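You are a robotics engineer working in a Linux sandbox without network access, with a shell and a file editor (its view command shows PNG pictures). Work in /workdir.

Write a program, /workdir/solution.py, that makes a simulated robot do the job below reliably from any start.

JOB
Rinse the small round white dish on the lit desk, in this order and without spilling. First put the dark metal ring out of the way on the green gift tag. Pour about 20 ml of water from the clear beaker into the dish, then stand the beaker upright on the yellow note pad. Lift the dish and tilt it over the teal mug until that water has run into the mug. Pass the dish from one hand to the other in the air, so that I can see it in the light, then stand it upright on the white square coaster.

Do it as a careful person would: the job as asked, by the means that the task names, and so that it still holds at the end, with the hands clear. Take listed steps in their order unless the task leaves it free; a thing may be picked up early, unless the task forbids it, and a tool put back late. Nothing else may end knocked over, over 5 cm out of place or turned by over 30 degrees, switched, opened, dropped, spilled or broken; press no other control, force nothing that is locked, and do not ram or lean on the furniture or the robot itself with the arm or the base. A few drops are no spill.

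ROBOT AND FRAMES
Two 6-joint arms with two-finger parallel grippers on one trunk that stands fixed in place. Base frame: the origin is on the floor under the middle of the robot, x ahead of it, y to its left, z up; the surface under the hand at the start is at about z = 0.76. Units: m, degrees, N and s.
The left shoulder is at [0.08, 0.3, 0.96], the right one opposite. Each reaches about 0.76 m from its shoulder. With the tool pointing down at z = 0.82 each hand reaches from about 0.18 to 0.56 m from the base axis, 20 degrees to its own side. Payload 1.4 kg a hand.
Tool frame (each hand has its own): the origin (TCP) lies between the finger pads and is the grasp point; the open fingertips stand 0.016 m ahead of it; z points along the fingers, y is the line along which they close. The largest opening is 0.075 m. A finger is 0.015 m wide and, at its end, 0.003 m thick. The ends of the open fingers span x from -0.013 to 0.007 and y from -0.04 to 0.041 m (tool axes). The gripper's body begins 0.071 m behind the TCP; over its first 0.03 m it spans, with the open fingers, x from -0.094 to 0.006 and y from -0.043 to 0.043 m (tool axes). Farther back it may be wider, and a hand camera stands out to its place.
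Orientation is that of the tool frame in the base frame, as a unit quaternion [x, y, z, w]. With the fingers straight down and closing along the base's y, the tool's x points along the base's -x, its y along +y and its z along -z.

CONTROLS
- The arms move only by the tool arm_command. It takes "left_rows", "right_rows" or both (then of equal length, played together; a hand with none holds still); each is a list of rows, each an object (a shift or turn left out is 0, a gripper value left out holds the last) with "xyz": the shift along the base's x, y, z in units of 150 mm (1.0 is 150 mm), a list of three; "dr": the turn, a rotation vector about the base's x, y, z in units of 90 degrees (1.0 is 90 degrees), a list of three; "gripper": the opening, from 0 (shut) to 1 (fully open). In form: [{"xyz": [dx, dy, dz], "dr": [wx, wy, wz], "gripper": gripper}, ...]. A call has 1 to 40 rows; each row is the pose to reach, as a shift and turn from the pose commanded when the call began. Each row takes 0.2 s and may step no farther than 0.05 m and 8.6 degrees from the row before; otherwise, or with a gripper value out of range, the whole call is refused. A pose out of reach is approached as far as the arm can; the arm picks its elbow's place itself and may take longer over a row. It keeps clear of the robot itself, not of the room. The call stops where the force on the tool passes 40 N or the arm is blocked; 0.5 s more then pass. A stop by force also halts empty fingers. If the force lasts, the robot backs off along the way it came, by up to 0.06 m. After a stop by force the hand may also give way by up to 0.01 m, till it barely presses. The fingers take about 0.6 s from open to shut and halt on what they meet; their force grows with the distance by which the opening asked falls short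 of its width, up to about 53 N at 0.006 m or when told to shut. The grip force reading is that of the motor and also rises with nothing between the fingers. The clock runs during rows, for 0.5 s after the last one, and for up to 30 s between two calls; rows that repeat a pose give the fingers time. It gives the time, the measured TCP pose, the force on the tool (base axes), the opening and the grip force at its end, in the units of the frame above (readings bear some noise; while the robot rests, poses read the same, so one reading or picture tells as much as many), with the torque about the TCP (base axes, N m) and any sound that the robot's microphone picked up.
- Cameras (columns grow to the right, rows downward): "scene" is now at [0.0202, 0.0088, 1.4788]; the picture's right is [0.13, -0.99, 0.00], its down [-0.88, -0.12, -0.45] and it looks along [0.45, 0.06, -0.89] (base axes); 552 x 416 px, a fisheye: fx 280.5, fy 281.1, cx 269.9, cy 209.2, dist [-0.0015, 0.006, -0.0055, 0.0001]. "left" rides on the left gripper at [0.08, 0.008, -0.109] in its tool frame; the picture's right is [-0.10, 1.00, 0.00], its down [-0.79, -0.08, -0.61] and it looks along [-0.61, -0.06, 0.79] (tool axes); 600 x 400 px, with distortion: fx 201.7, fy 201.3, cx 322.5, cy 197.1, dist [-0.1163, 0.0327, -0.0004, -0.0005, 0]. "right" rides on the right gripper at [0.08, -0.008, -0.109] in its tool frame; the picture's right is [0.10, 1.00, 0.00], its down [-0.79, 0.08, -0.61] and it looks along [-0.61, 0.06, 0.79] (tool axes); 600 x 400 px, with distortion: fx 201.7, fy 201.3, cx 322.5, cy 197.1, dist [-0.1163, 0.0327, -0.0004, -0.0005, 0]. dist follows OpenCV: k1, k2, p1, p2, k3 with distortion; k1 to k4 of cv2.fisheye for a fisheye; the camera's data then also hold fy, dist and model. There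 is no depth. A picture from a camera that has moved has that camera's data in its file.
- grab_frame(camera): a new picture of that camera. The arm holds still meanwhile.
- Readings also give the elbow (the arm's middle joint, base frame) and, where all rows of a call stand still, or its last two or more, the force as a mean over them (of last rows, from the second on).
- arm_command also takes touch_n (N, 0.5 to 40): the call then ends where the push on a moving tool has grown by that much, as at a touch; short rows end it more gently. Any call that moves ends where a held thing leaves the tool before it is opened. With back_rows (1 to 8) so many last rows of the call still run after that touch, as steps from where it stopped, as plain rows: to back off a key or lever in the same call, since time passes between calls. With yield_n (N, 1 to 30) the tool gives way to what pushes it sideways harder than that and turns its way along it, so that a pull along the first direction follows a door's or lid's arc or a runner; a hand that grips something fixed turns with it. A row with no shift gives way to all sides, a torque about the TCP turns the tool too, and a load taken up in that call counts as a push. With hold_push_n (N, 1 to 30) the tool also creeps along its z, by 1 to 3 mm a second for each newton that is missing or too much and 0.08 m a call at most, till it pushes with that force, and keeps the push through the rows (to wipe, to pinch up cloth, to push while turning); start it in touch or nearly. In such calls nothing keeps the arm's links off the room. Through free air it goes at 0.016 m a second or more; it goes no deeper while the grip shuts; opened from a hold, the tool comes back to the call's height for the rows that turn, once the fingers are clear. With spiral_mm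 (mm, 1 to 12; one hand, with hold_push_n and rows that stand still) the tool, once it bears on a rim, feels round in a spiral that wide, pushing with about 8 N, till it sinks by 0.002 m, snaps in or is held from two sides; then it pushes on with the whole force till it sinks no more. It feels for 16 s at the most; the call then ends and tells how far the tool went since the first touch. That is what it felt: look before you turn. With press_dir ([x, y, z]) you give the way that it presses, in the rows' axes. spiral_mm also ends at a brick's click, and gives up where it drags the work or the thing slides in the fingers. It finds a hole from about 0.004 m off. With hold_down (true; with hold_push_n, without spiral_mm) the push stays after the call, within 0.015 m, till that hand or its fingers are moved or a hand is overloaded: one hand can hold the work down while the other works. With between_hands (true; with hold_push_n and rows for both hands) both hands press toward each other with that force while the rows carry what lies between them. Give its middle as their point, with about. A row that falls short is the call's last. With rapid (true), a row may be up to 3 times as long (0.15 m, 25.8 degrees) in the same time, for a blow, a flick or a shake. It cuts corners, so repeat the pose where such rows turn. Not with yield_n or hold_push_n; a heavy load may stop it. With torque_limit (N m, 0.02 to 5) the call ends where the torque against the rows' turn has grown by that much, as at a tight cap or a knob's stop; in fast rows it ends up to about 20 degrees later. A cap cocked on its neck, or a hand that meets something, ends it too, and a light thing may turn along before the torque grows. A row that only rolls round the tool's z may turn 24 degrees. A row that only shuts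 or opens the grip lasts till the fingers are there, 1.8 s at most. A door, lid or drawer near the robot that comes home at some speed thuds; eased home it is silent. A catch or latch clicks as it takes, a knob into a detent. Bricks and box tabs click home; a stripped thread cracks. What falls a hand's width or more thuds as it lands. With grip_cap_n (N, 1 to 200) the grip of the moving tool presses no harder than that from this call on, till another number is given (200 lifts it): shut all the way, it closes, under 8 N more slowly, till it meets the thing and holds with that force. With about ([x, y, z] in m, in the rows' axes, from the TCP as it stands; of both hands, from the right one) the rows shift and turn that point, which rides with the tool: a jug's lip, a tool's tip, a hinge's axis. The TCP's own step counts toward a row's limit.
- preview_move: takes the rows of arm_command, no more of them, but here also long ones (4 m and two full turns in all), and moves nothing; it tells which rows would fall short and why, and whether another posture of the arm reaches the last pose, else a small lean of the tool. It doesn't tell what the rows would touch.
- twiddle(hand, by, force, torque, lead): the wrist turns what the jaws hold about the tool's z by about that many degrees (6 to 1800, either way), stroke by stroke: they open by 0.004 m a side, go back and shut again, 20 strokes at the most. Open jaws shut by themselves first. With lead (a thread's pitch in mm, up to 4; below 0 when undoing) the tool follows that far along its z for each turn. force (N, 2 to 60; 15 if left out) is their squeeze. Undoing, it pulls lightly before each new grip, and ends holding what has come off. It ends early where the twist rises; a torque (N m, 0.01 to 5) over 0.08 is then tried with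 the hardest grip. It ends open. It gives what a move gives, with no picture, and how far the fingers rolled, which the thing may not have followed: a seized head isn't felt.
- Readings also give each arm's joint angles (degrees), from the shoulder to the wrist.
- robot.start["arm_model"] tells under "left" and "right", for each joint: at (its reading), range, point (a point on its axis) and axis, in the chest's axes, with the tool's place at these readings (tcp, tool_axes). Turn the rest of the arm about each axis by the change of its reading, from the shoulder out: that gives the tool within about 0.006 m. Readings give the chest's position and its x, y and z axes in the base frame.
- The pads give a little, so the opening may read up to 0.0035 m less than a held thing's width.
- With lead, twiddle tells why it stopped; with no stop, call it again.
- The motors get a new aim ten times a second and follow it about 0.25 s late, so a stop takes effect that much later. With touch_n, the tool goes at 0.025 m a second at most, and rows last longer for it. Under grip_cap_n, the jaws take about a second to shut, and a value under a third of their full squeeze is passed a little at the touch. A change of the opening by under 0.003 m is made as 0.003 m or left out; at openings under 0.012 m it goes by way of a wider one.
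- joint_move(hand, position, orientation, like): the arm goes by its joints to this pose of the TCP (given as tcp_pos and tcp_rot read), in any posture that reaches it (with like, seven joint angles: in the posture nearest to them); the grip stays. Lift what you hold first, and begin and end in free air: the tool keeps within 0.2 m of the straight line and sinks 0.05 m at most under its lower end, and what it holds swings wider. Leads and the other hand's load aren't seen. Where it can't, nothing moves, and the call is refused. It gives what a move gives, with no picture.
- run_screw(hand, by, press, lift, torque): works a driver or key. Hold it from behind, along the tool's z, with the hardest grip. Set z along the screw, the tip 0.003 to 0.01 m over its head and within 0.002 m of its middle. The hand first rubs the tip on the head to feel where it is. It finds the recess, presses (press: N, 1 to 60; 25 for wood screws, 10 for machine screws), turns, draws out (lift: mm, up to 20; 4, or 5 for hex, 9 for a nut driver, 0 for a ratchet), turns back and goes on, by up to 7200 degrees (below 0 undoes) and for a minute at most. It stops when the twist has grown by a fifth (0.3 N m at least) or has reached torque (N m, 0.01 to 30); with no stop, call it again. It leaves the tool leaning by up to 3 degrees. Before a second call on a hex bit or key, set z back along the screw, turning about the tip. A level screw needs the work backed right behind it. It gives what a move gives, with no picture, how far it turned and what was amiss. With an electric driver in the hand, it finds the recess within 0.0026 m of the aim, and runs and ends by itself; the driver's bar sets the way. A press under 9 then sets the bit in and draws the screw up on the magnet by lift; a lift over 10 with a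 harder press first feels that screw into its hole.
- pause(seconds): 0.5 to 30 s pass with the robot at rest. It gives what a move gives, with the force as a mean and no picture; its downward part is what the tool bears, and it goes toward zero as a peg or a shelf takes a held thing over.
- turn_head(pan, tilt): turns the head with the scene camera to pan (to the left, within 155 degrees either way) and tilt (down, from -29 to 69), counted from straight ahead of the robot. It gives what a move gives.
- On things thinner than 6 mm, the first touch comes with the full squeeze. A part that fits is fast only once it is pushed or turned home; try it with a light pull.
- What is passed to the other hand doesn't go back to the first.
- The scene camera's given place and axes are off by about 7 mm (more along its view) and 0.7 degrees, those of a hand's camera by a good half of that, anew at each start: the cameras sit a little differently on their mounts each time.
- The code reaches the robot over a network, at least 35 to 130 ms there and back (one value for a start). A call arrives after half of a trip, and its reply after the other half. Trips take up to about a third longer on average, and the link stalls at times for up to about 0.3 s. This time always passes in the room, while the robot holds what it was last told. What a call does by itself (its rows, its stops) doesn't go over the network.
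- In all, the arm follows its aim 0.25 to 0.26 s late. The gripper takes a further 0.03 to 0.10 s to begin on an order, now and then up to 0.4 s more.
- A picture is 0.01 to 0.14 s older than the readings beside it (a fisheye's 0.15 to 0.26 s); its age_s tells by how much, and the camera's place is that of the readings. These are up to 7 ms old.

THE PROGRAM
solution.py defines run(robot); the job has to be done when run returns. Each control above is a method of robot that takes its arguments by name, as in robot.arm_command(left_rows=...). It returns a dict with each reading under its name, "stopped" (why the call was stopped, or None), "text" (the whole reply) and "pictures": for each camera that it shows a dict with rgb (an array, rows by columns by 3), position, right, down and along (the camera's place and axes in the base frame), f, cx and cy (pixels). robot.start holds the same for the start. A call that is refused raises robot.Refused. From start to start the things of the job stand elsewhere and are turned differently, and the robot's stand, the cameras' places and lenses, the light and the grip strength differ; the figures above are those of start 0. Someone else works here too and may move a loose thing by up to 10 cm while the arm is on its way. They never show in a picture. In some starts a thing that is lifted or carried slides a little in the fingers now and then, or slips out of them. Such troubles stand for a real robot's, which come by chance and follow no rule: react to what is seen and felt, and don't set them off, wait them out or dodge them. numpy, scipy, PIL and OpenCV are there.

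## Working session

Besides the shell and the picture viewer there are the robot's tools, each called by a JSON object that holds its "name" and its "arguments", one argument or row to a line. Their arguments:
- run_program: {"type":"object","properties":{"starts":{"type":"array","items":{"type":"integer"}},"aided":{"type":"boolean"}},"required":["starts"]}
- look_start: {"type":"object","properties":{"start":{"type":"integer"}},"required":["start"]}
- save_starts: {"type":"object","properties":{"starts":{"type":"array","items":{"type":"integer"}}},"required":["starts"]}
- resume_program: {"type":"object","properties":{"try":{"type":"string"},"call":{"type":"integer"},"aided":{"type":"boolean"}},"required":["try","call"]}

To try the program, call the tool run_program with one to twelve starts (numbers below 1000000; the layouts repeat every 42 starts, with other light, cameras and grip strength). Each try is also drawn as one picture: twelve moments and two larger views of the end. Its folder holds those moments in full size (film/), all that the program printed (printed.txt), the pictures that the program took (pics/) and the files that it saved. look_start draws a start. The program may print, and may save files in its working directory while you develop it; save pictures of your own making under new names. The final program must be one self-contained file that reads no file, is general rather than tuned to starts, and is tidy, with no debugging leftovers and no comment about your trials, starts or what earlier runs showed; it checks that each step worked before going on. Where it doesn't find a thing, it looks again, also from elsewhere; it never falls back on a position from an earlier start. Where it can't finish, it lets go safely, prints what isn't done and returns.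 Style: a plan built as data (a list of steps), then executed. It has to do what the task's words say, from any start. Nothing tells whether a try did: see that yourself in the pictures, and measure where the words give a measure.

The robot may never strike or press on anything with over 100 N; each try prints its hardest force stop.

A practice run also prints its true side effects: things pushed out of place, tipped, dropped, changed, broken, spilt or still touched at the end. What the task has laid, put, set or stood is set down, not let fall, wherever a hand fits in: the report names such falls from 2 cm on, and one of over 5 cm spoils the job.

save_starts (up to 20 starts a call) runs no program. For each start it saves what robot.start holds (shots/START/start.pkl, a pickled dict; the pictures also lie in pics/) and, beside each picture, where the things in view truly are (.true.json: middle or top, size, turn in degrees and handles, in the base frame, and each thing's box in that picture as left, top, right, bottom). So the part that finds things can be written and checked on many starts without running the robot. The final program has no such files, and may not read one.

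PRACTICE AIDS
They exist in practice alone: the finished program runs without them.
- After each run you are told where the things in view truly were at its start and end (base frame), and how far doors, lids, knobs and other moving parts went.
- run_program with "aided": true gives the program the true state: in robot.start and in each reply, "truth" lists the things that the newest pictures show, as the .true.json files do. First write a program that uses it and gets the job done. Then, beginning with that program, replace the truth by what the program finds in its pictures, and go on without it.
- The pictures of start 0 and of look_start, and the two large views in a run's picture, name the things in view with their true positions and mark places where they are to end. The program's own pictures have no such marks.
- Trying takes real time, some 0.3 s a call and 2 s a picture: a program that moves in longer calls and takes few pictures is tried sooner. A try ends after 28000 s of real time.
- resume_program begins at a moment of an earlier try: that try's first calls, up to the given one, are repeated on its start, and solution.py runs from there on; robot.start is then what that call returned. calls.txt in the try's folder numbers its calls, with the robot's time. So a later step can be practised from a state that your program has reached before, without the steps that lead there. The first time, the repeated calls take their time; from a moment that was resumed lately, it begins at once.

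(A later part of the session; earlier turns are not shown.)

```bash
cd /workdir && cp stub.py solution.py && cat stub.py && cat devrun.py && cat src/p6*.py
```

```text
import sys; sys.path.insert(0,'/workdir')
from devrun import *
def run(robot): play(robot)
import pickle, traceback, time, numpy as np
import core, devlog
from devlog import note
class Proxy:
    def __init__(s,r,calls=0): s._r=r; s.start=r.start; s.Refused=r.Refused; s.calls=calls
    def __getattr__(s,n):
        f=getattr(s._r,n)
        def g(**k):
            s.calls+=1; r=f(**k)
            if r.get('stopped') or r.get('sound') or 'out of reach' in r.get('text',''): note('!!','call',s.calls,n,r.get('stopped'),r.get('sound'),r.get('text','')[:1200].replace('\n',' / '))
            return r
        return g
def dump(job,tag):
    r=job.robot; job.robot=None; rd=job.readings; job.readings={k:v for k,v in rd.items() if k!='pictures'}
    vs=[getattr(h,'view',None) for h in job.hands]
    for h in job.hands: h.view=None
    job.calls=r.calls; pickle.dump(job,open('state_%s.pkl'%tag,'wb')); job.robot=r
    for h,v in zip(job.hands,vs): h.view=v
    note('== state',tag,'after call',r.calls,'real %.0fs'%(time.time()-devlog.D.t0))
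def play(robot,state=None,first=0,last=99):
    if state is None: job=core.Job(Proxy(robot))
    else: job=pickle.load(open(state,'rb')); job.robot=Proxy(robot,job.calls)
    for i,st in list(enumerate(core.PLAN))[first:last+1]:
        note('=====',i,st[0])
        try: ok=core.carry_out(job,*st)
        except Exception: note(traceback.format_exc()); print('crash in',st[0]); return
        if not ok: print('gave up',st[0]); return
        dump(job,str(i))

class Faulty(Proxy):
    """Dev only: lets the victim go once, to rehearse the recovery."""
    def arm_command(s,**k):
        real=Proxy.__getattr__(s,'arm_command'); job=s.job; f=s.faults[0] if s.faults else None
        h=f and job.holder(f['name'])
        if h and f'{h.name}_rows' in k and f.get('cond',lambda j:True)(job) and not (f['name']=='dish' and all(x.grips('dish') for x in job.hands)):
            key=f'{h.name}_rows'; rows=k[key]
            if np.linalg.norm(rows[-1]['xyz'])>.05:
                f['when']-=1
                if f['when']==0:
                    s.faults.pop(0); m=max(1,int(len(rows)*f['frac']))
                    real(**{key:rows[:m]})
                    real(**{key:[{'gripper':min(1,(h.gap+f.get('open',.012))/.075)}]*4})
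                    r=dict(real(**{key:[{'gripper':0}]*2}))
                    note('INJECTED',f['name'],'gap',r[h.name+'_finger_gap'],r[h.name+'_tcp_pos'])
                    if r[h.name+'_finger_gap']<.001 or f['name']=='ring' and r[h.name+'_finger_gap']<.02: r['stopped']='the held thing left the tool'; return r
                    d=np.array(rows[m-1]['xyz']); R=core.turn(np.array(rows[m-1]['dr'])*90)
                    rest=[dict(x,xyz=(np.array(x['xyz'])-d).tolist(),dr=(core.rotvec_of(core.turn(np.array(x['dr'])*90)@R.T)/90).tolist()) for x in rows[m:]]
                    return real(**{key:rest}) if rest else r
        return real(**k)
def play_faulty(robot,faults,last=99):
    p=Faulty(robot); p.faults=faults; job=p.job=core.Job(p); note('FAULTS',[{k:v for k,v in f.items() if k!='cond'} for f in faults])
    for i,st in list(enumerate(core.PLAN))[:last+1]:
        note('=====',i,st[0])
        try: ok=core.carry_out(job,*st)
        except Exception: note(traceback.format_exc()); print('crash in',st[0]); return
        if not ok: print('gave up',st[0]); core.carry_out(job,'let go',core.give_up,()); return
        dump(job,str(i))


# ----------------------------------------------------------------------------
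# Where the hands truly are: a Kalman filter over the arms' errors and the things' places
# ----------------------------------------------------------------------------

ARM_ERRORS = (  # usual value and spread
    ((0,) * 6, (0.5, 0.5, 0.5, 1.6, 1.3, 3.2)),  # zero of each joint
    ((0, 0.06, 0.1, 0.3, 0, 0), (0.01, 0.05, 0.1, 0.3, 0.6, 0.6)),  # give of each joint per N m
    ((0,) * 6, (0.6,) * 6),  # gain of each joint
    ((-0.2, -1.2), (0.3, 0.4)),  # lean of the shoulder
    ((0, 0, -0.003), (0.009, 0.008, 0.003)),  # shift of the shoulder
    ((0,) * 6, (0.001,) * 3 + (0.4,) * 3),  # pose of the tool on the wrist
    ((0,) * 6, (0.0014, 0.0014, 0.0011, 0.2, 0.2, 0.22)),  # what holds near one posture only
)
USUAL, SPREAD = (np.concatenate(part) for part in zip(*ARM_ERRORS))
THINGS = ("mug", "dish", "beaker", "ring", "pad", "tag", "coaster")


def error_terms(hand, q, nearness):
    """For rows of joint angles: how each of ARM_ERRORS shifts and turns the tool (rows, 6, errors)."""
    T, points, axes = arm_frames(hand, q)
    R, tcp, ones = T[:, :3, :3], T[:, None, :3, 3], np.ones((len(T), 1, 1))

    def swings(lines, through):
        return np.concatenate([np.radians(np.cross(lines, tcp - through)), lines], -1).transpose(0, 2, 1)

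    masses = ((0.75, points[:, 2], 1), (0.6, points[:, 3], 2), (0.5, points[:, 4], 3), (0.76, tcp[:, 0] + R @ vec(-0.034, 0, -0.1), 5))
    torque = sum((np.cross(at[:, None] - points, -9.81 * mass * UP) * axes).sum(-1) * (np.arange(6) <= last) for mass, at, last in masses)
    J = swings(axes, points)
    on_wrist = np.block([[R, 0 * R], [0 * R, R]])
    return np.concatenate([J, J * torque[:, None], J * np.radians(q - vec(40, 30, 100, 20, 90, 0))[:, None],
                           swings(ones * np.eye(3)[:2], points[:, :1]), ones * np.eye(6)[:, :3], on_wrist,
                           np.reshape(nearness, (-1, 1, 1)) * ones * np.eye(6)], -1)


def displaced(poses, errors):
    return pose(poses[:, :3, 3] + errors[:, :3], turn(errors[:, 3:]) @ poses[:, :3, :3])


class Belief:
    def __init__(self):
        n = len(USUAL)
        self.part = {hand: slice(i * n, (i + 1) * n) for i, hand in enumerate(HANDS)}
        self.part.update({name: slice(2 * n + 2 * i, 2 * n + 2 * i + 2) for i, name in enumerate(THINGS)})
        self.mean = np.r_[USUAL, USUAL, np.zeros(2 * len(THINGS))]
        self.covariance = np.diag(np.r_[SPREAD, SPREAD, np.ones(2 * len(THINGS))] ** 2)
        self.last_seen = {hand: np.zeros(6) for hand in HANDS}

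    def nearness(self, hand, q):
        return np.exp(-np.sum(((q - self.last_seen[hand]) / 45) ** 2, axis=-1))

    def terms(self, hand, read):
        """The error of the tool at these read poses, as a linear map of the mean."""
        q = np.clip(joints_for(hand, read)[0], JOINT_LOW, JOINT_HIGH)
        terms = np.zeros((len(q), 6, len(self.mean)))
        terms[:, :, self.part[hand]] = error_terms(hand, q, self.nearness(hand, q))
        return terms

    def as_true(self, hand, read):
        return displaced(read, self.terms(hand, read) @ self.mean)

    def as_read(self, hand, true):
        read = true
        for _ in range(2):
            read = displaced(true, -self.terms(hand, read) @ self.mean)
        return read

    def fade(self, indices, keep, spread):
        self.mean[indices] *= keep
        self.covariance[indices] *= keep
        self.covariance[:, indices] *= keep
        self.covariance[indices, indices] += np.diag((1 - keep ** 2) * spread ** 2)

    def arrive(self, hand, read):
        """Before a look: forgets what held only near the posture of the last one."""
        q, end = joints_for(hand, read)[0][0], self.part[hand].stop
        self.fade(slice(end - 6, end), 0.9 * self.nearness(hand, q), SPREAD[-6:])
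        self.last_seen[hand] = q

    def put(self, name, place, spread):
        self.fade(self.part[name], 0.0, np.full(2, spread))
        self.mean[self.part[name]] = place[:2]

    def learn(self, rows, surprise, noise, gate=np.inf):
        """Takes in a measurement, unless it is more than `gate` spreads off what was expected."""
        doubt = rows @ self.covariance @ rows.T + noise
        if surprise @ np.linalg.solve(doubt, surprise) > gate ** 2:
            return False
        gain = self.covariance @ rows.T @ np.linalg.inv(doubt)
        self.mean += gain @ surprise
        self.covariance -= gain @ doubt @ gain.T
        return True


# ----------------------------------------------------------------------------
# Moving a hand and looking with it
# ----------------------------------------------------------------------------

FRICTION_LAG = vec(0.13, 0.58, 0.34, 0.24, 0.24, 0.24)  # degrees by which each joint trails its command
JOINT_GIVE = vec(0.72, 0.72, 0.72, 2.9, 2.9, 2.9)  # degrees per N m
MASS = {"ring": 0.02, "beaker": 0.29, "dish": 0.07}
HELD_GAP = {"ring": (0.028, 0.039), "beaker": (0.062, 0.073), "dish": (0.0005, 0.011)}
BRISK, CAREFUL, SLOW = (0.036, 7.0), (0.018, 4.5), (0.007, 2.5)  # m and degrees a row


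class Setback(Exception):
    """Something is not as the step expects it."""


def paced(hand, stops, pace):
    """Poses along straight legs between the stops, one a row, with a gentle start and end."""
    path = np.concatenate([stops[:1]] + [leg_poses(hand.name, a, b, True) for a, b in zip(stops, stops[1:])])
    joint_steps = np.abs(np.diff(hand.joints(path)[0], axis=0)).max(1)
    steps = [max(np.linalg.norm(shift) / pace[0], np.linalg.norm(rotation) / pace[1], joints / (1.2 * pace[1]), 1e-6)
             for (shift, rotation), joints in zip(map(difference, path[:-1], path[1:]), joint_steps)]
    marks = np.r_[0, np.cumsum(steps)]
    count = int(np.ceil(marks[-1])) + 3
    speeds = np.minimum(np.minimum(np.arange(count) + 1, count - np.arange(count)) / 4, 1)
    places = np.interp(np.cumsum(speeds) / speeds.sum() * marks[-1], marks, np.arange(len(path)))
    legs = np.minimum(places.astype(int), len(path) - 2)
    return np.array([between(path[i], path[i + 1], place - i) for i, place in zip(legs, places)])


class Hand:
    def __init__(self, job, name):
        self.job, self.name = job, name
        self.command, self.unsure_moves, self.bias = self.read, 0, np.zeros(6)
        self.way, self.lead, self.borne = np.zeros(6), np.zeros(6), 0.0
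        self.load, self.load_fit, self.near = None, 0.0, None
        self.given_mount = inverse(self.read) @ View(job.robot.start["pictures"][name]).pose
        self.mount = self.given_mount

    def reading(self, what):
        return self.job.readings[f"{self.name}_{what}"]

    @property
    def read(self):
        return pose(self.reading("tcp_pos"), Rotation.from_quat(self.reading("tcp_rot")).as_matrix())

    @property
    def pose(self):
        return self.job.belief.as_true(self.name, self.read[None])[0]

    @property
    def gap(self):
        return float(self.reading("finger_gap"))

    @property
    def held(self):
        """The pose of what the hand holds."""
        return self.pose @ self.load[1]

    def joints(self, poses):
        return joints_for(self.name, self.job.belief.as_read(self.name, np.reshape(poses, (-1, 4, 4))))

    def balls(self, loaded=True):
        in_tool = hand_balls(self.name, self.gap)
        if self.load and loaded:
            in_tool = np.vstack([in_tool, load_balls(*self.load)])
        middles, radii = arm_balls(self.name, joints_for(self.name, self.pose)[0], in_tool)
        return middles[0], radii

    def send(self, commands, gap=None, **options):
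        """Plays commanded poses as rows, cutting steps that are too long."""
        poses, last = [], self.command
        for T in commands:
            shift, rotation = difference(last, T)
            parts = int(max(np.linalg.norm(shift) / 0.048, np.linalg.norm(rotation) / 8.3)) + 1
            poses += [between(last, T, (k + 1) / parts) for k in range(parts)]
            last = T
        grip = {} if gap is None else {"gripper": float(np.clip(gap / WIDEST, 0, 1))}
        for begin in range(0, len(poses), 40):
            batch = poses[begin:begin + 40]
            rows = [{"xyz": (shift / 0.15).tolist(), "dr": (rotation / 90).tolist(), **grip}
                    for shift, rotation in (difference(self.command, T) for T in batch)]
            reply = self.job.call("arm_command", **{f"{self.name}_rows": rows}, **options)
            self.command, stopped, cut_short = batch[-1], reply["stopped"], "out of reach" in reply["text"]
            if cut_short:
                self.unsure_moves = 2
            if stopped or np.linalg.norm(difference(self.command, self.read)[0]) > (0.025 if cut_short else 0.04):
                note("SHORT", *show_off(self.read, self.command), "q", joints_for(self.name, [self.command, self.read])[0].round(), self.job.readings["text"][:300])  # DEV
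                self.command, self.unsure_moves = self.read, 2
                raise Setback(f"the {self.name} arm was stopped: {stopped or 'it fell short'}")

    def droop(self, q):
        """Degrees by which the joints would give under each kg of the load, for rows of joint angles."""
        if not self.load:
            return np.zeros_like(q)
        T, points, axes = arm_frames(self.name, q)
        middle = T[:, :3] @ self.load[1] @ vec(0, 0, 0.4 * ROUND[self.load[0]][2], 1)
        return JOINT_GIVE * (np.cross(middle[:, None] - points, -9.81 * UP) * axes).sum(-1)

    def drive(self, poses, learn=0.6, bearing=True, **options):
        """Goes through true poses, leading each joint by as much as friction and load hold it back."""
        wanted = np.clip(self.joints(poses)[0], JOINT_LOW + 1, JOINT_HIGH - 1)
        wanted = np.vstack([wanted, wanted[-1]])
        mass = MASS[self.load[0]] if self.load and bearing else 0.0
        start = at = joints_for(self.name, self.read)[0][0]
        commands = []
        for q, droop in zip(wanted, self.droop(wanted)):
            moves = np.abs(q - at) > 0.1
            self.way, at = np.where(moves, np.sign(q - at), self.way), np.where(moves, q, at)
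            self.lead += 0.6 * (self.way * FRICTION_LAG - self.lead)
            self.borne += 0.5 * (mass - self.borne)
            commands.append(q + self.bias + self.lead - self.borne * droop)
        self.send(arm_frames(self.name, np.clip(commands, JOINT_LOW + 0.2, JOINT_HIGH - 0.2))[0], **options)
        if self.unsure_moves and learn:  # a stop leaves the commanded pose unknown; where the arm ends up tells it
            missed = np.concatenate(difference(arm_frames(self.name, wanted[-1])[0][0], self.read))
            self.command, self.unsure_moves, learn = displaced(self.command[None], missed[None])[0], self.unsure_moves - 1, 0
            note("RESYNC", missed)  # DEV
        short = wanted[-1] - joints_for(self.name, self.read)[0][0]
        self.bias = np.clip(self.bias + learn * short * (at != start), -1.5, 1.5)
        note("drive", self.name, self.job.readings["clock"], "to", poses[-1][:3, 3], "off", *show_off(self.pose, poses[-1]), "bias", self.bias.round(2), "gap", self.gap)  # DEV

    def follow(self, path, pace, **options):
        self.drive(paced(self, [self.pose, *path], pace), **options)

    def line(self, goal, pace=CAREFUL, **options):
        self.follow([goal], pace, **options)

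    def settle(self, goal, within=0.0016, tries=2, learn=0.6):
        for _ in range(tries):
            shift, rotation = difference(self.pose, goal)
            if np.linalg.norm(shift) < within and np.linalg.norm(rotation) < 0.8:
                return
            self.line(goal, SLOW, learn=learn)

    def go(self, goal, pace=BRISK, gap=None, level=False, **near):
        """Finds a free way to the goal and takes it."""
        width = self.gap if gap is None else max(gap, self.gap)
        path = find_path(self.job.room_now(), self.name, self.pose, goal, width, self.load, level, **near)
        if path is None:
            raise Setback(f"the {self.name} hand has no free way")
        self.follow(path, pace, gap=gap)

    def grip(self, gap, rows=2, **options):
        self.send([self.command] * rows, gap, **options)
        note("grip", self.name, gap, "->", self.gap, self.reading("finger_force"), self.pose[:3, 3], self.reading("force"))  # DEV

    def close_on(self, name, thing, grip):
        """Shuts the fingers on a thing at this pose. They draw it to the middle between them."""
        self.grip(0)
        if not self.grips(name):
            raise Setback(f"the {self.name} fingers missed the {name}")
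        in_tool = inverse(self.pose) @ thing
        self.load = name, shifted(in_tool, -carry(in_tool, grip[:3, 3])[1] * EY)

    def snapshot(self):
        """A picture, with the tool's read pose when it was taken. A stretched arm is given time to come to rest."""
        if joints_for(self.name, self.read)[0][0, 2] < 42:
            self.job.call("pause", seconds=1)
        view = self.job.picture(self.name)
        return view, view.pose @ inverse(self.given_mount)

    def calibrate(self, views):
        """Finds how the camera sits on the hand, from the open fingers in its pictures."""
        views = [view.copy() for view in views]
        for view in views:
            view.pose = self.given_mount
        outlines = finger_outlines(self.name, self.gap)
        shifts = grid(*[span(0.0135, 0.0015)] * 3)
        scores = sum(search_outline(view, outlines, np.eye(4), shifts) for view in views)
        fingers, fit, _ = fit_outline(views, lambda eye: outlines, pose(shifts[scores.argmax()]), [0.004] * 3 + [0.3] * 3)
        self.mount = inverse(fingers) @ self.given_mount
        note("mount", self.name, (fingers[:3, 3] * 1000).round(1), rotvec_of(fingers[:3, :3]).round(2), "fit %.2f" % fit)  # DEV
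        return fit

    def aimed(self, view, read):
        view.pose = self.job.belief.as_true(self.name, read[None])[0] @ self.mount
        return view

    def look(self, snapshot=None):
        """Takes a picture and learns from the furniture's edges how the hand is truly turned."""
        belief = self.job.belief
        view, self.seen_from = snapshot or self.snapshot()
        belief.arrive(self.name, self.seen_from)
        tool = self.aimed(view, self.seen_from).pose @ inverse(self.mount)
        view.hide_balls(*self.job.other(self).balls(loaded=False))
        if self.load:
            self.check_load(view.copy())
        hide_hand(view, tool, self.name, self.gap)
        bare = unhidden(view, self.job.room_now(), None)
        for name, T in self.job.room.things.items():
            if name in FLAT:
                bare.hide(carry(T, 1.2 * solid_points(name)))
        if self.load:
            bare.hide(carry(tool @ self.load[1], solid_points(self.load[0])), 6)
        rows = belief.terms(self.name, self.seen_from)[0, 3:]
        doubt = max(np.sqrt(np.diag(rows @ belief.covariance @ rows.T).max()), 0.6)
        R, covariance = bare.room_turn(1.5 * doubt)
        belief.learn(rows, rotvec_of(R), 3 * covariance + 0.08 ** 2 * np.eye(3), gate=5)
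        note("look", self.name, "turn", rotvec_of(R).round(2), "sd", np.sqrt(np.diag(covariance)).round(2), "doubt %.1f" % doubt)  # DEV
        self.view = self.aimed(view, self.seen_from)

    def check_load(self, view):
        """Makes sure that the thing is still held, and learns how it lies between the fingers."""
        name, in_tool = self.load
        view.pose = self.mount
        hide_hand(view, pose(), self.name, self.gap, fingers=name != "beaker")
        found, score = find_in_hand(view, name, in_tool)
        keep(self.name + "_held", view, [(name, in_tool, (255, 255, 0)), (name, found)], self)  # DEV
        note("held", self.name, name, "score %.2f" % score, "moved", *show_off(found, in_tool), "gap", self.gap)  # DEV
        if not self.grips(name):
            raise Setback(f"the {name} has left the {self.name} hand")
        self.load, self.load_fit = (name, found), score

    def grips(self, name):
        low, high = HELD_GAP[name]
        return low <= self.gap <= high

    def view_of(self, name, place):
        """The last picture, with all covered that may hide a thing at this place."""
        view = unhidden(self.view, self.job.room_now(), name, place)
        if self.load:
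            view.hide(carry(view.pose @ inverse(self.mount) @ self.load[1], solid_points(self.load[0])))
        return view

    def find(self, name, expected, reach, rise=0.004):
        """Looks for a thing in the last picture, first close to the expected pose. Gives its pose, a score and the covariance."""
        view, best = self.view_of(name, expected[:3, 3]), None
        doubt = (0.008, 0.008, 0.008, 0, 0, 3 * (name in FLAT))
        for half in sorted({min(reach, 0.006), reach}):
            shifts = grid(span(half, 0.0015), span(half, 0.0015), span(rise, 0.004))
            finding = find_thing(view, name, expected, shifts, (-4, 0, 4) if name in FLAT else (0,), doubt)
            if best is None or finding[1] > best[1] + 0.08:
                best = finding
        found, score, covariance = best  # DEV
        keep(self.name + "_" + name, view, [(name, expected, (255, 255, 0)), (name, found)], self)  # DEV
        note("spot", self.name, name, "score %.2f" % score, "off", ((found[:3, 3] - expected[:3, 3]) * 1000).round(1), "sd", None if covariance is None else (np.sqrt(np.diag(covariance)[:3]) * 1000).round(1))  # DEV
        return best

    def spot(self, name, reach=0.021, may_have_moved=True):
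        """Finds a thing near its known place in the last picture, and learns from where it shows."""
        belief, room, view = self.job.belief, self.job.room_now(), self.view
        expected = room.things[name]
        found, score, covariance = self.find(name, expected, reach)
        if score < SEEN_WELL:
            return False
        terms = belief.terms(self.name, self.seen_from)[0]
        lever = found[:3, 3] - (view.pose @ inverse(self.mount))[:3, 3]
        rows = -terms[:3] - np.radians(np.cross(terms[3:].T, lever)).T
        rows[:2, belief.part[name]] += np.eye(2)
        sight = found[:3, 3] - view.eye
        noise = 3 * covariance[:3, :3] + 0.012 ** 2 * np.outer(sight, sight) + 0.0004 ** 2 * np.eye(3)
        if not belief.learn(rows, found[:3, 3] - expected[:3, 3], noise, gate=4):
            if score < SEEN_SURELY or not may_have_moved:
                return False
            note("moved", name)  # DEV
            belief.put(name, expected[:3, 3], 0.03)
            belief.learn(rows, found[:3, 3] - expected[:3, 3], noise)
        room.things[name][:3, :3] = found[:3, :3]
        self.aimed(self.view, self.seen_from)
        return True
```

{"name": "run_program", "arguments": {
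  "starts": [33]
}}

```text
start 33: the program ran to its end; ended at 263 s after 139 calls; force stops 0; side effects: none; picture: runs/048_start33/film.png
truly, at the start (base frame, m): napkin ring middle [0.47, -0.02, 0.773], turned -90.0 degrees; gift tag middle [0.702, 0.04, 0.761], turned 46.0 degrees; water beaker middle [0.473, 0.089, 0.815], turned 101.0 degrees; pin dish middle [0.47, -0.02, 0.773], turned -90.0 degrees; note pad middle [0.565, 0.115, 0.766], turned -90.0 degrees; mug middle [0.429, -0.142, 0.807], turned -86.0 degrees; blank coaster middle [0.649, -0.14, 0.762], turned 175.0 degrees; copy paper stack middle [0.587, 0.31, 0.776], turned -90.0 degrees; bookplate middle [0.55, -0.45, 0.761], turned -94.0 degrees; desk light switch middle [0.638, -0.208, 0.866], slid to 0.012 (shut 0.0, open 0.012); printer power button middle [0.68, 0.445, 0.912], slid to -0.0 (shut 0.0, open 0.002); stapler head middle [0.518, -0.59, 0.808], turned to -0.0 degrees (shut 0.0, open 12.0); desk top drawer middle [0.597, 0.173, 0.663], slid to 0.0 (shut 0.0, open 0.368); stapler middle [0.52, -0.59, 0.78], turned -90.0 degrees; folded glasses middle [0.48, 0.61, 0.781], turned -140.0 degrees; printer middle [0.661, 0.31, 0.834], turned -90.0 degrees
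truly, at the end (base frame, m): napkin ring middle [0.695, 0.048, 0.77], turned -71.0 degrees; gift tag middle [0.702, 0.04, 0.761], turned 46.0 degrees; water beaker middle [0.567, 0.114, 0.827], turned 120.0 degrees; pin dish middle [0.653, -0.14, 0.777], turned 162.0 degrees; note pad middle [0.565, 0.115, 0.766], turned -90.0 degrees; mug middle [0.429, -0.142, 0.807], turned -86.0 degrees; blank coaster middle [0.649, -0.14, 0.762], turned 175.0 degrees; bookplate middle [0.55, -0.45, 0.761], turned -94.0 degrees; stapler head middle [0.518, -0.59, 0.808], turned to -0.0 degrees (shut 0.0, open 12.0); copy paper stack middle [0.587, 0.31, 0.776], turned -90.0 degrees; stapler middle [0.52, -0.59, 0.78], turned -90.0 degrees; printer test page button middle [0.68, 0.415, 0.912], slid to -0.0 (shut 0.0, open 0.002); printer power button middle [0.68, 0.445, 0.912], slid to -0.0 (shut 0.0, open 0.002); hole punch lever middle [0.537, -0.72, 0.883], turned to -0.0 degrees (shut 0.0, open 32.0)
truly, parts that move: desk light switch slides from 0 (shut) to 12 (open) mm: 12 at the start, 12 to 12 on the way, 12 at the end; printer power button slides from 0 (shut) to 2 (open) mm: -0 at the start, -0 to -0 on the way, -0 at the end; stapler head turns from 0 (shut) to 12 (open) degrees: -0 at the start, -0 to -0 on the way, -0 at the end; desk top drawer slides from 0 (shut) to 368 (open) mm: 0 at the start, 0 to 0 on the way, 0 at the end; computer power button slides from 0 (shut) to 2 (open) mm: -0 at the start, -0 to -0 on the way, -0 at the end; hole punch lever turns from 0 (shut) to 32 (open) degrees: -0 at the start, -0 to -0 on the way, -0 at the end; desk middle drawer slides from 0 (shut) to 368 (open) mm: 0 at the start, 0 to 0 on the way, 0 at the end; printer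 test page button slides from 0 (shut) to 2 (open) mm: -0 at the start, -0 to -0 on the way, -0 at the end
```

```bash
cd /workdir && ls runs/048_start33 | head -30; cat runs/047_start33/pics/055_left.json; echo; grep -n "=====\|Setback\|setback" runs/048_start33/log.txt | head -30; cat src/p7*.py
```

```text
calls.txt
film
film.png
k001_scene.jpg
k001_scene.pkl
k002_scene.jpg
k002_scene.pkl
k003_left_dish.jpg
k003_left_dish.pkl
k004_left_dish.jpg
k004_left_dish.pkl
k005_left_dish.jpg
k005_left_dish.pkl
k006_scene.jpg
k006_scene.pkl
k007_right_dish.jpg
k007_right_dish.pkl
k008_right_dish.jpg
k008_right_dish.pkl
k009_right_dish.jpg
k009_right_dish.pkl
k010_scene.jpg
k010_scene.pkl
k011_left_dish.jpg
k011_left_dish.pkl
k012_left_ring.jpg
k012_left_ring.pkl
k013_left_dish.jpg
k013_left_dish.pkl
k014_left_ring.jpg
{"position": [0.5329, 0.0551, 0.8642], "right": [0.0427, 0.9977, 0.0524], "down": [-0.009, -0.052, 0.9986], "along": [0.9991, -0.043, 0.0068], "f": 201.7, "cx": 322.5, "cy": 197.1, "fy": 201.3, "dist": [-0.1163, 0.0327, -0.0004, -0.0005, 0], "model": "radial", "age_s": 0.031}
1:===== 0 find the things on the desk
21:===== 1 set the left hand right by its camera
45:===== 2 set the right hand right by its camera
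69:===== 3 put the ring on the gift tag
148:===== 4 pour 20 ml into the dish
262:===== 5 stand the beaker on the note pad
298:===== 6 empty the dish into the mug
367:===== 7 pass the dish to the other hand
394:===== 8 stand the dish on the coaster
432:===== 9 check that everything stands in its place


# ----------------------------------------------------------------------------
# The robot and what it knows of the desk
# ----------------------------------------------------------------------------

HEAD_AIMS = ((0, 55), (12, 50), (-12, 60))


def parked(name):
    return pose(vec(0.29, 0.37 * MIRROR[name], 0.97), tool_axes(0, 55))


class Job:
    def __init__(self, robot):
        self.robot, self.readings = robot, robot.start
        self.belief, self.room = Belief(), Room()
        self.left, self.right = self.hands = [Hand(self, name) for name in HANDS]
        self.head = None
        self.attempt = 0
        self.placed, self.beaker_fill, self.dips, self.emptied, self.passed_to = set(), None, 0, False, None

    def call(self, control, **arguments):
        self.readings = getattr(self.robot, control)(**arguments)
        return self.readings

    def dump(self, tag):  # DEV
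        __import__("devrun").dump(self, tag)  # DEV

    def picture(self, camera):
        return View(self.robot.grab_frame(camera=camera)["pictures"][camera])

    def other(self, hand):
        return self.right if hand is self.left else self.left

    def holder(self, name):
        return next((hand for hand in self.hands if hand.load and hand.load[0] == name), None)

    def room_now(self):
        for name, T in self.room.things.items():
            T[:2, 3] = self.belief.mean[self.belief.part[name]]
        self.room.arms = {hand.name: hand.balls() for hand in self.hands}
        return self.room

    def place(self, name):
        return self.room_now().place(name)

    def put(self, name, T, spread):
        self.room.things[name] = T.copy()
        self.belief.put(name, T[:3, 3], spread)

    def aim_head(self, aim):
        """Turns the head, and sets its camera right by the furniture."""
        self.call("turn_head", pan=aim[0], tilt=aim[1])
        self.call("pause", seconds=0.5)
        self.head = pose(), np.zeros(3)
        view = self.overview()
        R, _ = view.room_turn(1.0)
        view.pose[:3, :3] = R @ view.pose[:3, :3]
        corner, fit = find_desk(view)
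        note("desk", corner, "fit %.2f" % fit, rotvec_of(R))  # DEV
        if fit < 0.4:
            return None
        if self.room.corner is None:
            self.room.corner = corner * vec(1, 1, 0)
        self.head = pose(R=R), self.room.corner - corner
        view.pose[:3, 3] += self.head[1]
        return view

    def overview(self):
        view = self.picture("scene")
        view.pose = pose(view.eye + self.head[1], self.head[0][:3, :3] @ view.pose[:3, :3])
        for hand in self.hands:
            view.hide_balls(*hand.balls(loaded=False))
            if hand.load:
                view.hide(carry(hand.held, solid_points(hand.load[0])))
        return view

    def survey(self, view=None):
        """Checks all loose things, from the head unless a view is given. Gives the names of those that moved."""
        view, room, moved = view or self.overview(), self.room_now(), []
        for name in THINGS:
            if self.holder(name):
                continue
            known = room.things.get(name)
            found, score, hidden = known, 0.0, False
            if known is not None:
                part = unhidden(view, room, name, known[:3, 3])
                found, score, _ = find_thing(part, name, known, grid(span(0.012, 0.002), span(0.012, 0.002), [0]))
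                hidden = share_in_sight(part, name, known) < 0.6
            if score < SEEN_WELL:
                found, score = self.search(view, name)
            if hidden and (score < 0.9 - 0.1 * self.attempt
                           or share_in_sight(unhidden(view, room, name, found[:3, 3]), name, found) < 0.95):
                continue
            note("survey", name, "score %.2f" % score, "hidden" * int(hidden), found[:3, 3], "" if known is None else ((found - known)[:2, 3] * 1000).round())  # DEV
            if score >= SEEN_WELL and (known is None or np.linalg.norm((found - known)[:2, 3]) > (0.02 if hidden else 0.01)):
                self.put(name, found, 0.0025)
                moved.append(name)
                note("MOVED" * (known is not None), name)  # DEV
                if name == "mug":
                    room.handle = find_handle(view, found)
        keep("scene", view, list(room.things.items()))  # DEV
        return moved

    def shows(self, name):
        """Whether the head sees a thing upright at its known place."""
        known = self.room_now().things[name]
        view = unhidden(self.overview(), self.room, name, known[:3, 3])
        return find_thing(view, name, known, grid(span(0.008, 0.002), span(0.008, 0.002), [0]))[1] >= SEEN_WELL

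    def search(self, view, name):
        """Looks for a thing anywhere: in the dish, on the desk or on a flat thing."""
        room, nearby = self.room, grid(span(0.012, 0.002), span(0.012, 0.002), [0])
        if name == "ring" and "dish" in room.things:
            found, score, _ = find_thing(view, name, pose(room.place("dish") + RING_SEAT * UP), nearby)
            if score > SEEN_WELL:
                return found, score
        view = unhidden(view, room, name)
        found, score, _ = find_on_desk(view, name, room.corner)
        for support in FLAT.keys() & room.things.keys() if name in ROUND else ():
            if np.linalg.norm((found - room.things[support])[:2, 3]) < FLAT[support][0] / 2:
                return find_thing(view, name, shifted(found, FLAT[support][2] * UP), nearby)[:2]
        return found, score
```

```bash
cd /workdir && cat src/p9*.py | sed -n 1,260p
```

```text
# ----------------------------------------------------------------------------
# The steps
# ----------------------------------------------------------------------------

PLANNERS = {"ring": plan_ring, "beaker": plan_beaker, "dish": plan_dish}
SUPPORTS = {"ring": "tag", "beaker": "pad", "dish": "coaster"}
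FIRST_LOOKS = ((0, 72, 0), (20, 50, 55), (-15, 60, -55))  # swing, pitch and roll of the hand
GAUGE_LOOKS = ((0, 0.04, 0.05), (10, 0.02, 0.02), (0, 0.02, 0.075), (-8, 0.03, 0.06))  # tilt, set-back and rise of the beaker
WAITING_PLACES = {"left": vec(0.05, 0.52, 0.87), "right": vec(0.04, -0.09, 0.92)}  # for a load, from the desk's corner
HIGHEST_GRIP, MOST_DIPS = 0.082, 5


def park(hand):
    if np.linalg.norm(difference(hand.pose, parked(hand.name))[0]) > 0.03:
        hand.go(parked(hand.name))


def let_go(hand):
    """Opens the fingers and draws them back the way they came in."""
    name, hand.load, hand.near = hand.near, None, None
    hand.grip(max(OPENING[name], hand.gap))
    if name == "dish" and not hand.job.holder(name):
        hand.settle(shifted(hand.pose, 0.005 * UP), 0.002)
    way_out = approach_of(name, hand.pose)[1::-1]
    hand.follow(way_out if hand.joints(way_out[1])[1][0] > 1 else way_out[:1], CAREFUL, gap=max(OPENING_ON_WAY, hand.gap))


def lower(hand, goal):
    """Stands the load down and lets the arm relax, so that it doesn't jump as the fingers open."""
    hand.line(shifted(goal, -0.002 * UP), SLOW, learn=0)
    hand.line(shifted(goal, -0.002 * UP), SLOW, learn=0, bearing=False)


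def upright(hand, place, heading):
    """The pose of the tool, heading this way, with its load upright at a place."""
    grip = inverse(hand.load[1])
    return pose(place, about(UP, heading - heading_of(grip[:3, 2]))) @ grip


def lift_upright(hand):
    place = hand.held[:3, 3]
    rise = max(DESK_Z + 0.05 - place[2], 0.01) * UP
    tilted = angle_between(hand.held[:3, 2], UP) > 25
    hand.line(upright(hand, place + rise, heading_of(hand.pose[:3, 2])) if tilted else shifted(hand.pose, rise))


def stand_back(hand):
    """Takes a hand out of the head's view of the desk, with what it holds upright."""
    if hand.load and not hand.grips(hand.load[0]):
        hand.load = None
    if not hand.load:
        if hand.near:
            let_go(hand)
        return park(hand)
    lift_upright(hand)
    room = hand.job.room_now()
    place = room.corner + WAITING_PLACES[hand.name]
    poses = np.array([upright(hand, place, facing(hand, place) + swing) for swing in span(45, 15)])
    costs = strain(hand, room, poses, hand.gap, hand.load) + np.abs(span(45, 15)) / 45
    if np.isfinite(costs).any():
        hand.go(poses[costs.argmin()], CAREFUL, level=True, wanted=0.045)


def put_aside(hand):
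    """Stands the load on a free place of the desk, and takes the hand away."""
    lift_upright(hand)
    thing = best_free_place(hand, hand.job.room_now())
    hand.go(shifted(thing, 0.04 * UP) @ inverse(hand.load[1]), CAREFUL, level=True)
    hand.look()
    with contextlib.suppress(Setback):  # the load may meet the desk sooner than expected
        lower(hand, thing @ inverse(hand.load[1]))
    hand.job.put(hand.load[0], pose([*hand.held[:2, 3], DESK_Z]), 0.003)
    let_go(hand)
    park(hand)


def find_everything(job):
    """Looks from the head, turning it where need be, and then from the free hands."""
    def missing():
        return [name for name in THINGS if name not in job.room.things and not job.holder(name)]

    if job.room.corner is None:
        for hand in job.hands:
            hand.follow(leg_poses(hand.name, hand.pose, parked(hand.name), False), BRISK)
    for aim in np.roll(HEAD_AIMS, -(job.attempt // 2), axis=0).tolist():
        view = job.aim_head(aim)
        if view is not None:
            job.survey(view)
            if not missing():
                return
    for hand in job.hands if job.room.corner is not None else ():
        if missing() and not hand.load:
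            hand.go(viewpoint(hand, job.room_now(), job.room.corner + vec(0.12, 0.22, DESK_Z + 0.1), 0, 72, 0), gap=WIDEST)
            hand.look()
            job.survey(hand.view)
            park(hand)
    if missing():
        raise Setback("not found: " + ", ".join(missing()))


def calibrate(job, name):
    hand = job.hands[HANDS.index(name)]
    snapshots = []
    for swing, pitch, roll in FIRST_LOOKS:
        hand.go(viewpoint(hand, job.room_now(), job.place("dish"), swing * MIRROR[name], pitch, roll), gap=WIDEST)
        snapshots.append(hand.snapshot())
    park(hand)
    if "dish" in job.survey():
        raise Setback("the dish has been moved")
    if hand.calibrate([view for view, _ in snapshots]) < SEEN_WELL:
        raise Setback(f"the {name} camera doesn't show the fingers")
    for snapshot in snapshots:
        hand.look(snapshot)
        hand.spot("dish", 0.036)


def sight(hand, name, may_hide=False):
    """Looks for a thing with a hand, twice if need be, and makes sure that it is still about where the plan has it.

    Where the load may hide it, it is enough that neither the hand nor the head sees it gone.
    """
    job = hand.job
    before = job.place(name)

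    def seen(reach, may_have_moved):
        hand.look()
        if name == "ring" and job.room.ring_in_dish():
            hand.spot("dish", reach, may_have_moved)
        return hand.spot(name, reach, may_have_moved)

    there = seen(0.021, False)
    if not there:
        job.call("pause", seconds=0.8)
        there = seen(0.042, not may_hide or job.attempt < 2)
    if not there and may_hide:
        gone = job.attempt < 2 and plainly_gone(hand.view_of(name, before), name, job.room.things[name])
        note("hidden", name, "gone" * int(gone))  # DEV
        there = job.attempt > 2 or not gone and name not in job.survey()
    if not there or np.linalg.norm(job.place(name) - before) > 0.015:
        raise Setback(f"the {name} is not where it was")


def holding(job, name):
    """The hand that holds the thing, after picking it up if need be."""
    if job.holder(name):
        return job.holder(name)
    job.survey()
    hand, grip = PLANNERS[name](job)
    park(job.other(hand))

    def way_in():
        return approach_of(name, pose(job.place(name)) @ grip)

    hand.go(way_in()[0], gap=max(OPENING[name], OPENING_ON_WAY))
    sight(hand, name)
    hand.near = name
    hand.line(way_in()[1])
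    sight(hand, name)
    hand.settle(way_in()[1], 0.002, 1)
    if name == "dish":
        hand.line(astride(way_in()), SLOW, learn=0)
        sight(hand, name, may_hide=True)
        hand.settle(astride(way_in()), 0.0025, learn=0.3)
    hand.line(way_in()[2], SLOW, learn=0, gap=OPENING[name])
    hand.settle(way_in()[2], 0.0035, 1, learn=0)
    hand.close_on(name, pose(job.place(name)), grip)
    del job.room.things[name]
    job.placed.discard(name)
    hand.line(shifted(hand.pose, 0.04 * UP), SLOW)
    hand.look()
    return hand


def set_down(job, name):
    """Stands a thing on its support. One that has fallen there is set down anew if it can be reached."""
    support = SUPPORTS[name]
    if job.room_now().stands_on(name, support) and (name in job.placed or job.attempt > 3):
        job.placed.add(name)
        return
    hand = holding(job, name)
    job.survey()

    def above(rise):
        return shifted(thing, job.place(support) + rise * UP) @ inverse(hand.load[1])

    for _ in range(2):  # a closer look may put the chosen pose at the end of the arm's reach
        thing, = best_of([best_set_down(hand, job.room_now(), name, hand.load[1], support)], f"stand the {name} on the {support}")
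        note("set down", name, thing[:3, 3], angle_between(thing[:3, 2], UP), hand.joints(above(0)))  # DEV
        hand.go(above(0.04), CAREFUL, level=True)
        sight(hand, support, may_hide=job.attempt > 0)
        if hand.joints(above(0))[1][0] > 8:
            break
    hand.line(above(0.008), SLOW)
    sight(hand, support, may_hide=True)
    hand.settle(above(0.008))
    lower(hand, above(0))
    job.put(name, pose(hand.held[:3, 3] * vec(1, 1, 0) + (job.place(support)[2] + FLAT[support][2]) * UP), 0.003)
    job.placed.add(name)
    let_go(hand)
    hand.look()
    seen = hand.spot(name)
    park(hand)
    job.survey()
    if not job.room_now().stands_on(name, support) or not (seen or job.shows(name)):
        raise Setback(f"the {name} doesn't stand on the {support}")


def check_beaker_grip(hand):
    """Stands the beaker down for a new grip if it has slid far, or doesn't show as it should."""
    if inverse(hand.load[1])[2, 3] > HIGHEST_GRIP or hand.load_fit < GLIMPSED and hand.job.attempt < 3:
        put_aside(hand)
        raise Setback("the beaker has slid in the fingers")


def pour(job, wanted):
    """Pours nearly all in one brisk dip, measures what is in the dish, and tops it up if need be."""
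    hand = holding(job, "beaker")
    hand.look()
    check_beaker_grip(hand)
    waterlines = [waterline(hand.view, hand.held)]
    job.survey()
    heading, side = best_of([best_pour(hand, job.room_now(), inverse(hand.load[1]))], "pour")
    note("pour plan", hand.name, heading - facing(hand, job.place("dish")), heading_of(inverse(hand.load[1])[:3, 2]) - side)  # DEV

    def tilted(tilts):
        return over_dish(job.place("dish"), heading, side, np.asarray(tilts, float)) @ inverse(hand.load[1])

    def measure():
        """The ml poured so far, by the pool in the dish and by the level in the beaker."""
        for tilt, back, rise in GAUGE_LOOKS:
            hand.go(shifted(tilted(tilt), rise * UP - back * heading_vec(heading)), CAREFUL, level=True)
            sight(hand, "dish", may_hide=True)
            keep("gauge", hand.view, [], hand)  # DEV
            dish, score, _ = hand.find("dish", job.room.things["dish"], 0.003)
            in_dish = pool(hand.view, dish) if score >= SEEN_WELL else 0.0
            waterlines.append(waterline(hand.view, hand.held))
            level, margin = level_of(waterlines)
            note("LEVEL %.1f margin %.2f ml %.1f pool %.1f" % (level * 1000, margin, millilitres(level), in_dish))  # DEV
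            if in_dish and job.beaker_fill:
                more = job.beaker_fill - millilitres(level) - in_dish
                return in_dish + np.clip(more / 2, -1, 1) * (abs(more) < 5)
            if len(waterlines) > 2 and margin > 0.25 - 0.04 * job.attempt:
                job.beaker_fill = job.beaker_fill or millilitres(level)
                return job.beaker_fill - millilitres(level)
        raise Setback("the water's level doesn't show")

    poured, trim = measure(), 0.0
    while poured < 0.86 * wanted:
        if job.dips == MOST_DIPS:
            raise Setback("too little water came out")
        portion = min(wanted - poured, 0.95 * wanted)
        brim = brim_tilt(job.beaker_fill - poured)
        hand.follow(tilted(np.linspace(0, brim - 6, 10)), CAREFUL)
        sight(hand, "dish", may_hide=True)
        check_beaker_grip(hand)
        hand.settle(tilted(brim - 6), 0.002)
        job.dips += 1
        dip = dip_tilts(job.beaker_fill - poured, portion) + trim
```

```bash
cd /workdir && ls runs/047_start33/pics | tail -12; sed -n 100,150p runs/048_start33/log.txt | cut -c1-250; cat t49.py
```

```text
038_left.json
038_left.png
039_scene.json
039_scene.png
043_left.json
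043_left.png
045_left.json
045_left.png
048_left.json
048_left.png
055_left.json
055_left.png
grip left 0 -> 0.0332 55.8 [ 0.4665 -0.0211  0.7896] [-0.3, 0.1, 2.1]
drive left 62.4 to [ 0.4665 -0.0211  0.8296] off [ 0.6 -0.9 -2.9] [-0.2 -0.1 -0.1] bias [ 0.02 -0.19 -0.28  0.12  0.13  0.01] gap 0.0332
  > k015_left_held
held left ring score 0.94 moved [-1.4 -0.3  0.9] [ 0.3  1.6 -0.3] gap 0.0332
look left turn [-0.15 -0.07 -0.06] sd [0.15 0.3  0.17] doubt 0.6
survey mug score 0.78  [ 0.4348 -0.1271  0.76  ] [-0. -1.]
survey tag score 1.00  [0.7073 0.04   0.76  ] [0. 0.]
survey coaster score 1.00  [ 0.6539 -0.1425  0.76  ] [ 0. -2.]
  > k016_scene
set down ring [-0.0052 -0.0051  0.0031] 6.9999999999999725 (array([[ 25.2128,  75.7843,  42.1004,  10.5651, 105.8238,  13.3361]]), array([11.4982]))
drive left 71.5 to [0.6905 0.038  0.827 ] off [0.1 0.1 4.8] [ 0.1 -0.1  0. ] bias [ 0.01 -0.01  0.01 -0.33  0.05  0.06] gap 0.0332
  > k017_left_held
held left ring score 0.94 moved [0. 0. 0.] [0. 0. 0.] gap 0.0332
look left turn [-0.   -0.35  0.12] sd [0.18 0.2  0.24] doubt 0.6
  > k018_left_tag
spot left tag score 1.00 off [ 2.3 -7.1  1.5] sd [0.6 0.2 0.3]
set down ring [-0.0108  0.0104  0.0031] 6.9999999999999725 (array([[ 25.7505,  74.4513,  44.4034,  10.9078, 110.743 ,  17.4169]]), array([14.1373]))
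drive left 76.2 to [0.6851 0.0499 0.827 ] off [ 1.4  0.6 -2.5] [-0.2 -0.1  0.2] bias [ 0.07 -0.3   0.19 -0.15  0.06 -0.06] gap 0.0332
  > k019_left_held
held left ring score 0.57 moved [0. 0. 0.] [0. 0. 0.] gap 0.0332
look left turn [0.04 0.02 0.1 ] sd [0.16 0.17 0.27] doubt 0.6
  > k020_left_tag
spot left tag score 0.99 off [-0.3 -0.1  0.4] sd [0.7 0.2 0.3]
drive left 78.9 to [0.6851 0.0499 0.795 ] off [-0.8 -0.   3.3] [-0.3 -0.2  0.1] bias [ 0.06  0.24 -0.52  0.17  0.06 -0.16] gap 0.0332
  > k021_left_held
held left ring score 1.00 moved [0. 0. 0.] [0. 0. 0.] gap 0.0332
look left turn [-0.09 -0.21  0.12] sd [0.18 0.19 0.29] doubt 0.6
  > k022_left_tag
spot left tag score 0.95 off [-2.4 -0.6 -0.3] sd [1.4 0.4 0.4]
drive left 81.1 to [0.6851 0.0498 0.795 ] off [-0.5  0.7  1.5] [ 0.2 -0.  -0.2] bias [ 0.06  0.5  -0.84  0.24  0.06  0.02] gap 0.0332
drive left 82.7 to [0.6851 0.0498 0.795 ] off [ 0.8 -0.5  1.1] [-0.  -0.4  0.1] bias [ 0.06  0.55 -0.96  0.55  0.06  0.04] gap 0.0332
drive left 84.5 to [0.6851 0.0498 0.785 ] off [ 1.7 -1.8  5.6] [-0.3 -0.5  0.1] bias [ 0.06  0.55 -0.96  0.55  0.06  0.04] gap 0.0332
drive left 86.1 to [0.6851 0.0498 0.785 ] off [ 2.  -2.3  2.6] [-0.4 -0.6  0. ] bias [ 0.06  0.55 -0.96  0.55  0.06  0.04] gap 0.0332
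grip left 0.045 -> 0.0451 0.1 [0.6858 0.0478 0.7859] [5.9, -2.7, -0.5]
drive left 89.7 to [0.6694 0.0484 0.8723] off [-0.3 -0.4 -7.9] [ 0.1  0.7 -0.1] bias [ 0.08 -0.05 -0.6   0.38  0.23 -0.03] gap 0.0451
look left turn [0.01 0.05 0.06] sd [0.14 0.2  0.22] doubt 0.6
  > k023_left_ring
spot left ring score 0.62 off [1.5 1.8 0.6] sd [1.6 0.3 0.9]
drive left 96.2 to [0.29 0.37 0.97] off [0.2 0.9 2.5] [-0.   0.1  0.1] bias [ 0.17 -0.2  -0.15 -0.    0.21 -0.01] gap 0.0451
survey mug score 0.76  [ 0.4352 -0.1263  0.76  ] [0. 0.]
survey dish score 1.00  [ 0.4732 -0.0208  0.76  ] [ 1. -1.]
survey beaker score 0.97  [0.4794 0.0888 0.76  ] [-0. -0.]
survey ring score 0.99  [0.6996 0.0482 0.761 ] [-1.  2.]
survey pad score 1.04  [0.5717 0.1158 0.76  ] [0. 0.]
survey tag score 1.00  [0.7076 0.0397 0.76  ] [0. 3.]
survey coaster score 1.00  [ 0.6536 -0.1407  0.76  ] [0. 0.]
  > k024_scene
== state 3 after call 48 real 105s
===== 4 pour 20 ml into the dish
survey mug score 0.76  [ 0.4351 -0.1265  0.76  ] [-0. -0.]
survey dish score 1.00  [ 0.4731 -0.0208  0.76  ] [ 1. -1.]
from dv import *
def pic(n):
    d=json.load(open('runs/045_start217/pics/%s.json'%n)); d['rgb']=cv2.imread('runs/045_start217/pics/%s.png'%n)[:,:,::-1].copy(); return View(d)
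V={n:pic(n) for n in '123_right 144_right 125_left 127_left 146_left 148_left'.split()}
for a,b in(('123_right','144_right'),('125_left','146_left'),('127_left','148_left')):
    s,r=difference(V[a].pose,V[b].pose); print(a,b,(s*1000).round(1),r.round(1))
v=V['148_left']; tool=v.pose@inverse(nominal_mount('left')); best=[]
for sl in(-10,0,15,30,45):
  for f in(1,-1):
    D=tool@inverse(approach_of('dish',dish_grip(sl,f))[1])
    F,sc,_=find_thing(v,'dish',D,grid(*[span(.018,.003)]*3),(0,),(.008,.008,.008,0,0,0)); best.append((sc,sl,f,F))
sc,sl,f,D=max(best,key=first); print([(round(b[0],2),b[1],b[2]) for b in best])
ims=[];lab=[]
for n in '125_left 127_left 146_left 148_left'.split():
    v=V[n]; hide_hand(v,v.pose@inverse(nominal_mount('left')),'left',.036)
    sh=grid(span(.024,.0015),span(.024,.0015),span(.016,.004)); seen=[]
    scs=search_outline(v,outlines_of('dish',vec(0,0,1)),D,sh)
    for k in np.argsort(-scs)[:1500]:
        if all(np.linalg.norm(sh[k]-s)>.008 for s in seen):
            seen.append(sh[k]); F,q,_=fit_outline([v],lambda e:outlines_of('dish',e),shifted(D,sh[k]),(.008,.008,.008,0,0,0),(3,2,1.5,1.5))
            print(n,'search %.2f fit %.2f'%(scs[k],q),((F-D)[:3,3]*1000).round(1))
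            if len(seen)<4: ims.append(zoom(v,v.pixels(D[:3,3]).astype(int),130,130,3,items=[('dish',F)])); lab.append(n+' %.2f'%q)
            if len(seen)==4: break
save(ims,6,lab)
```

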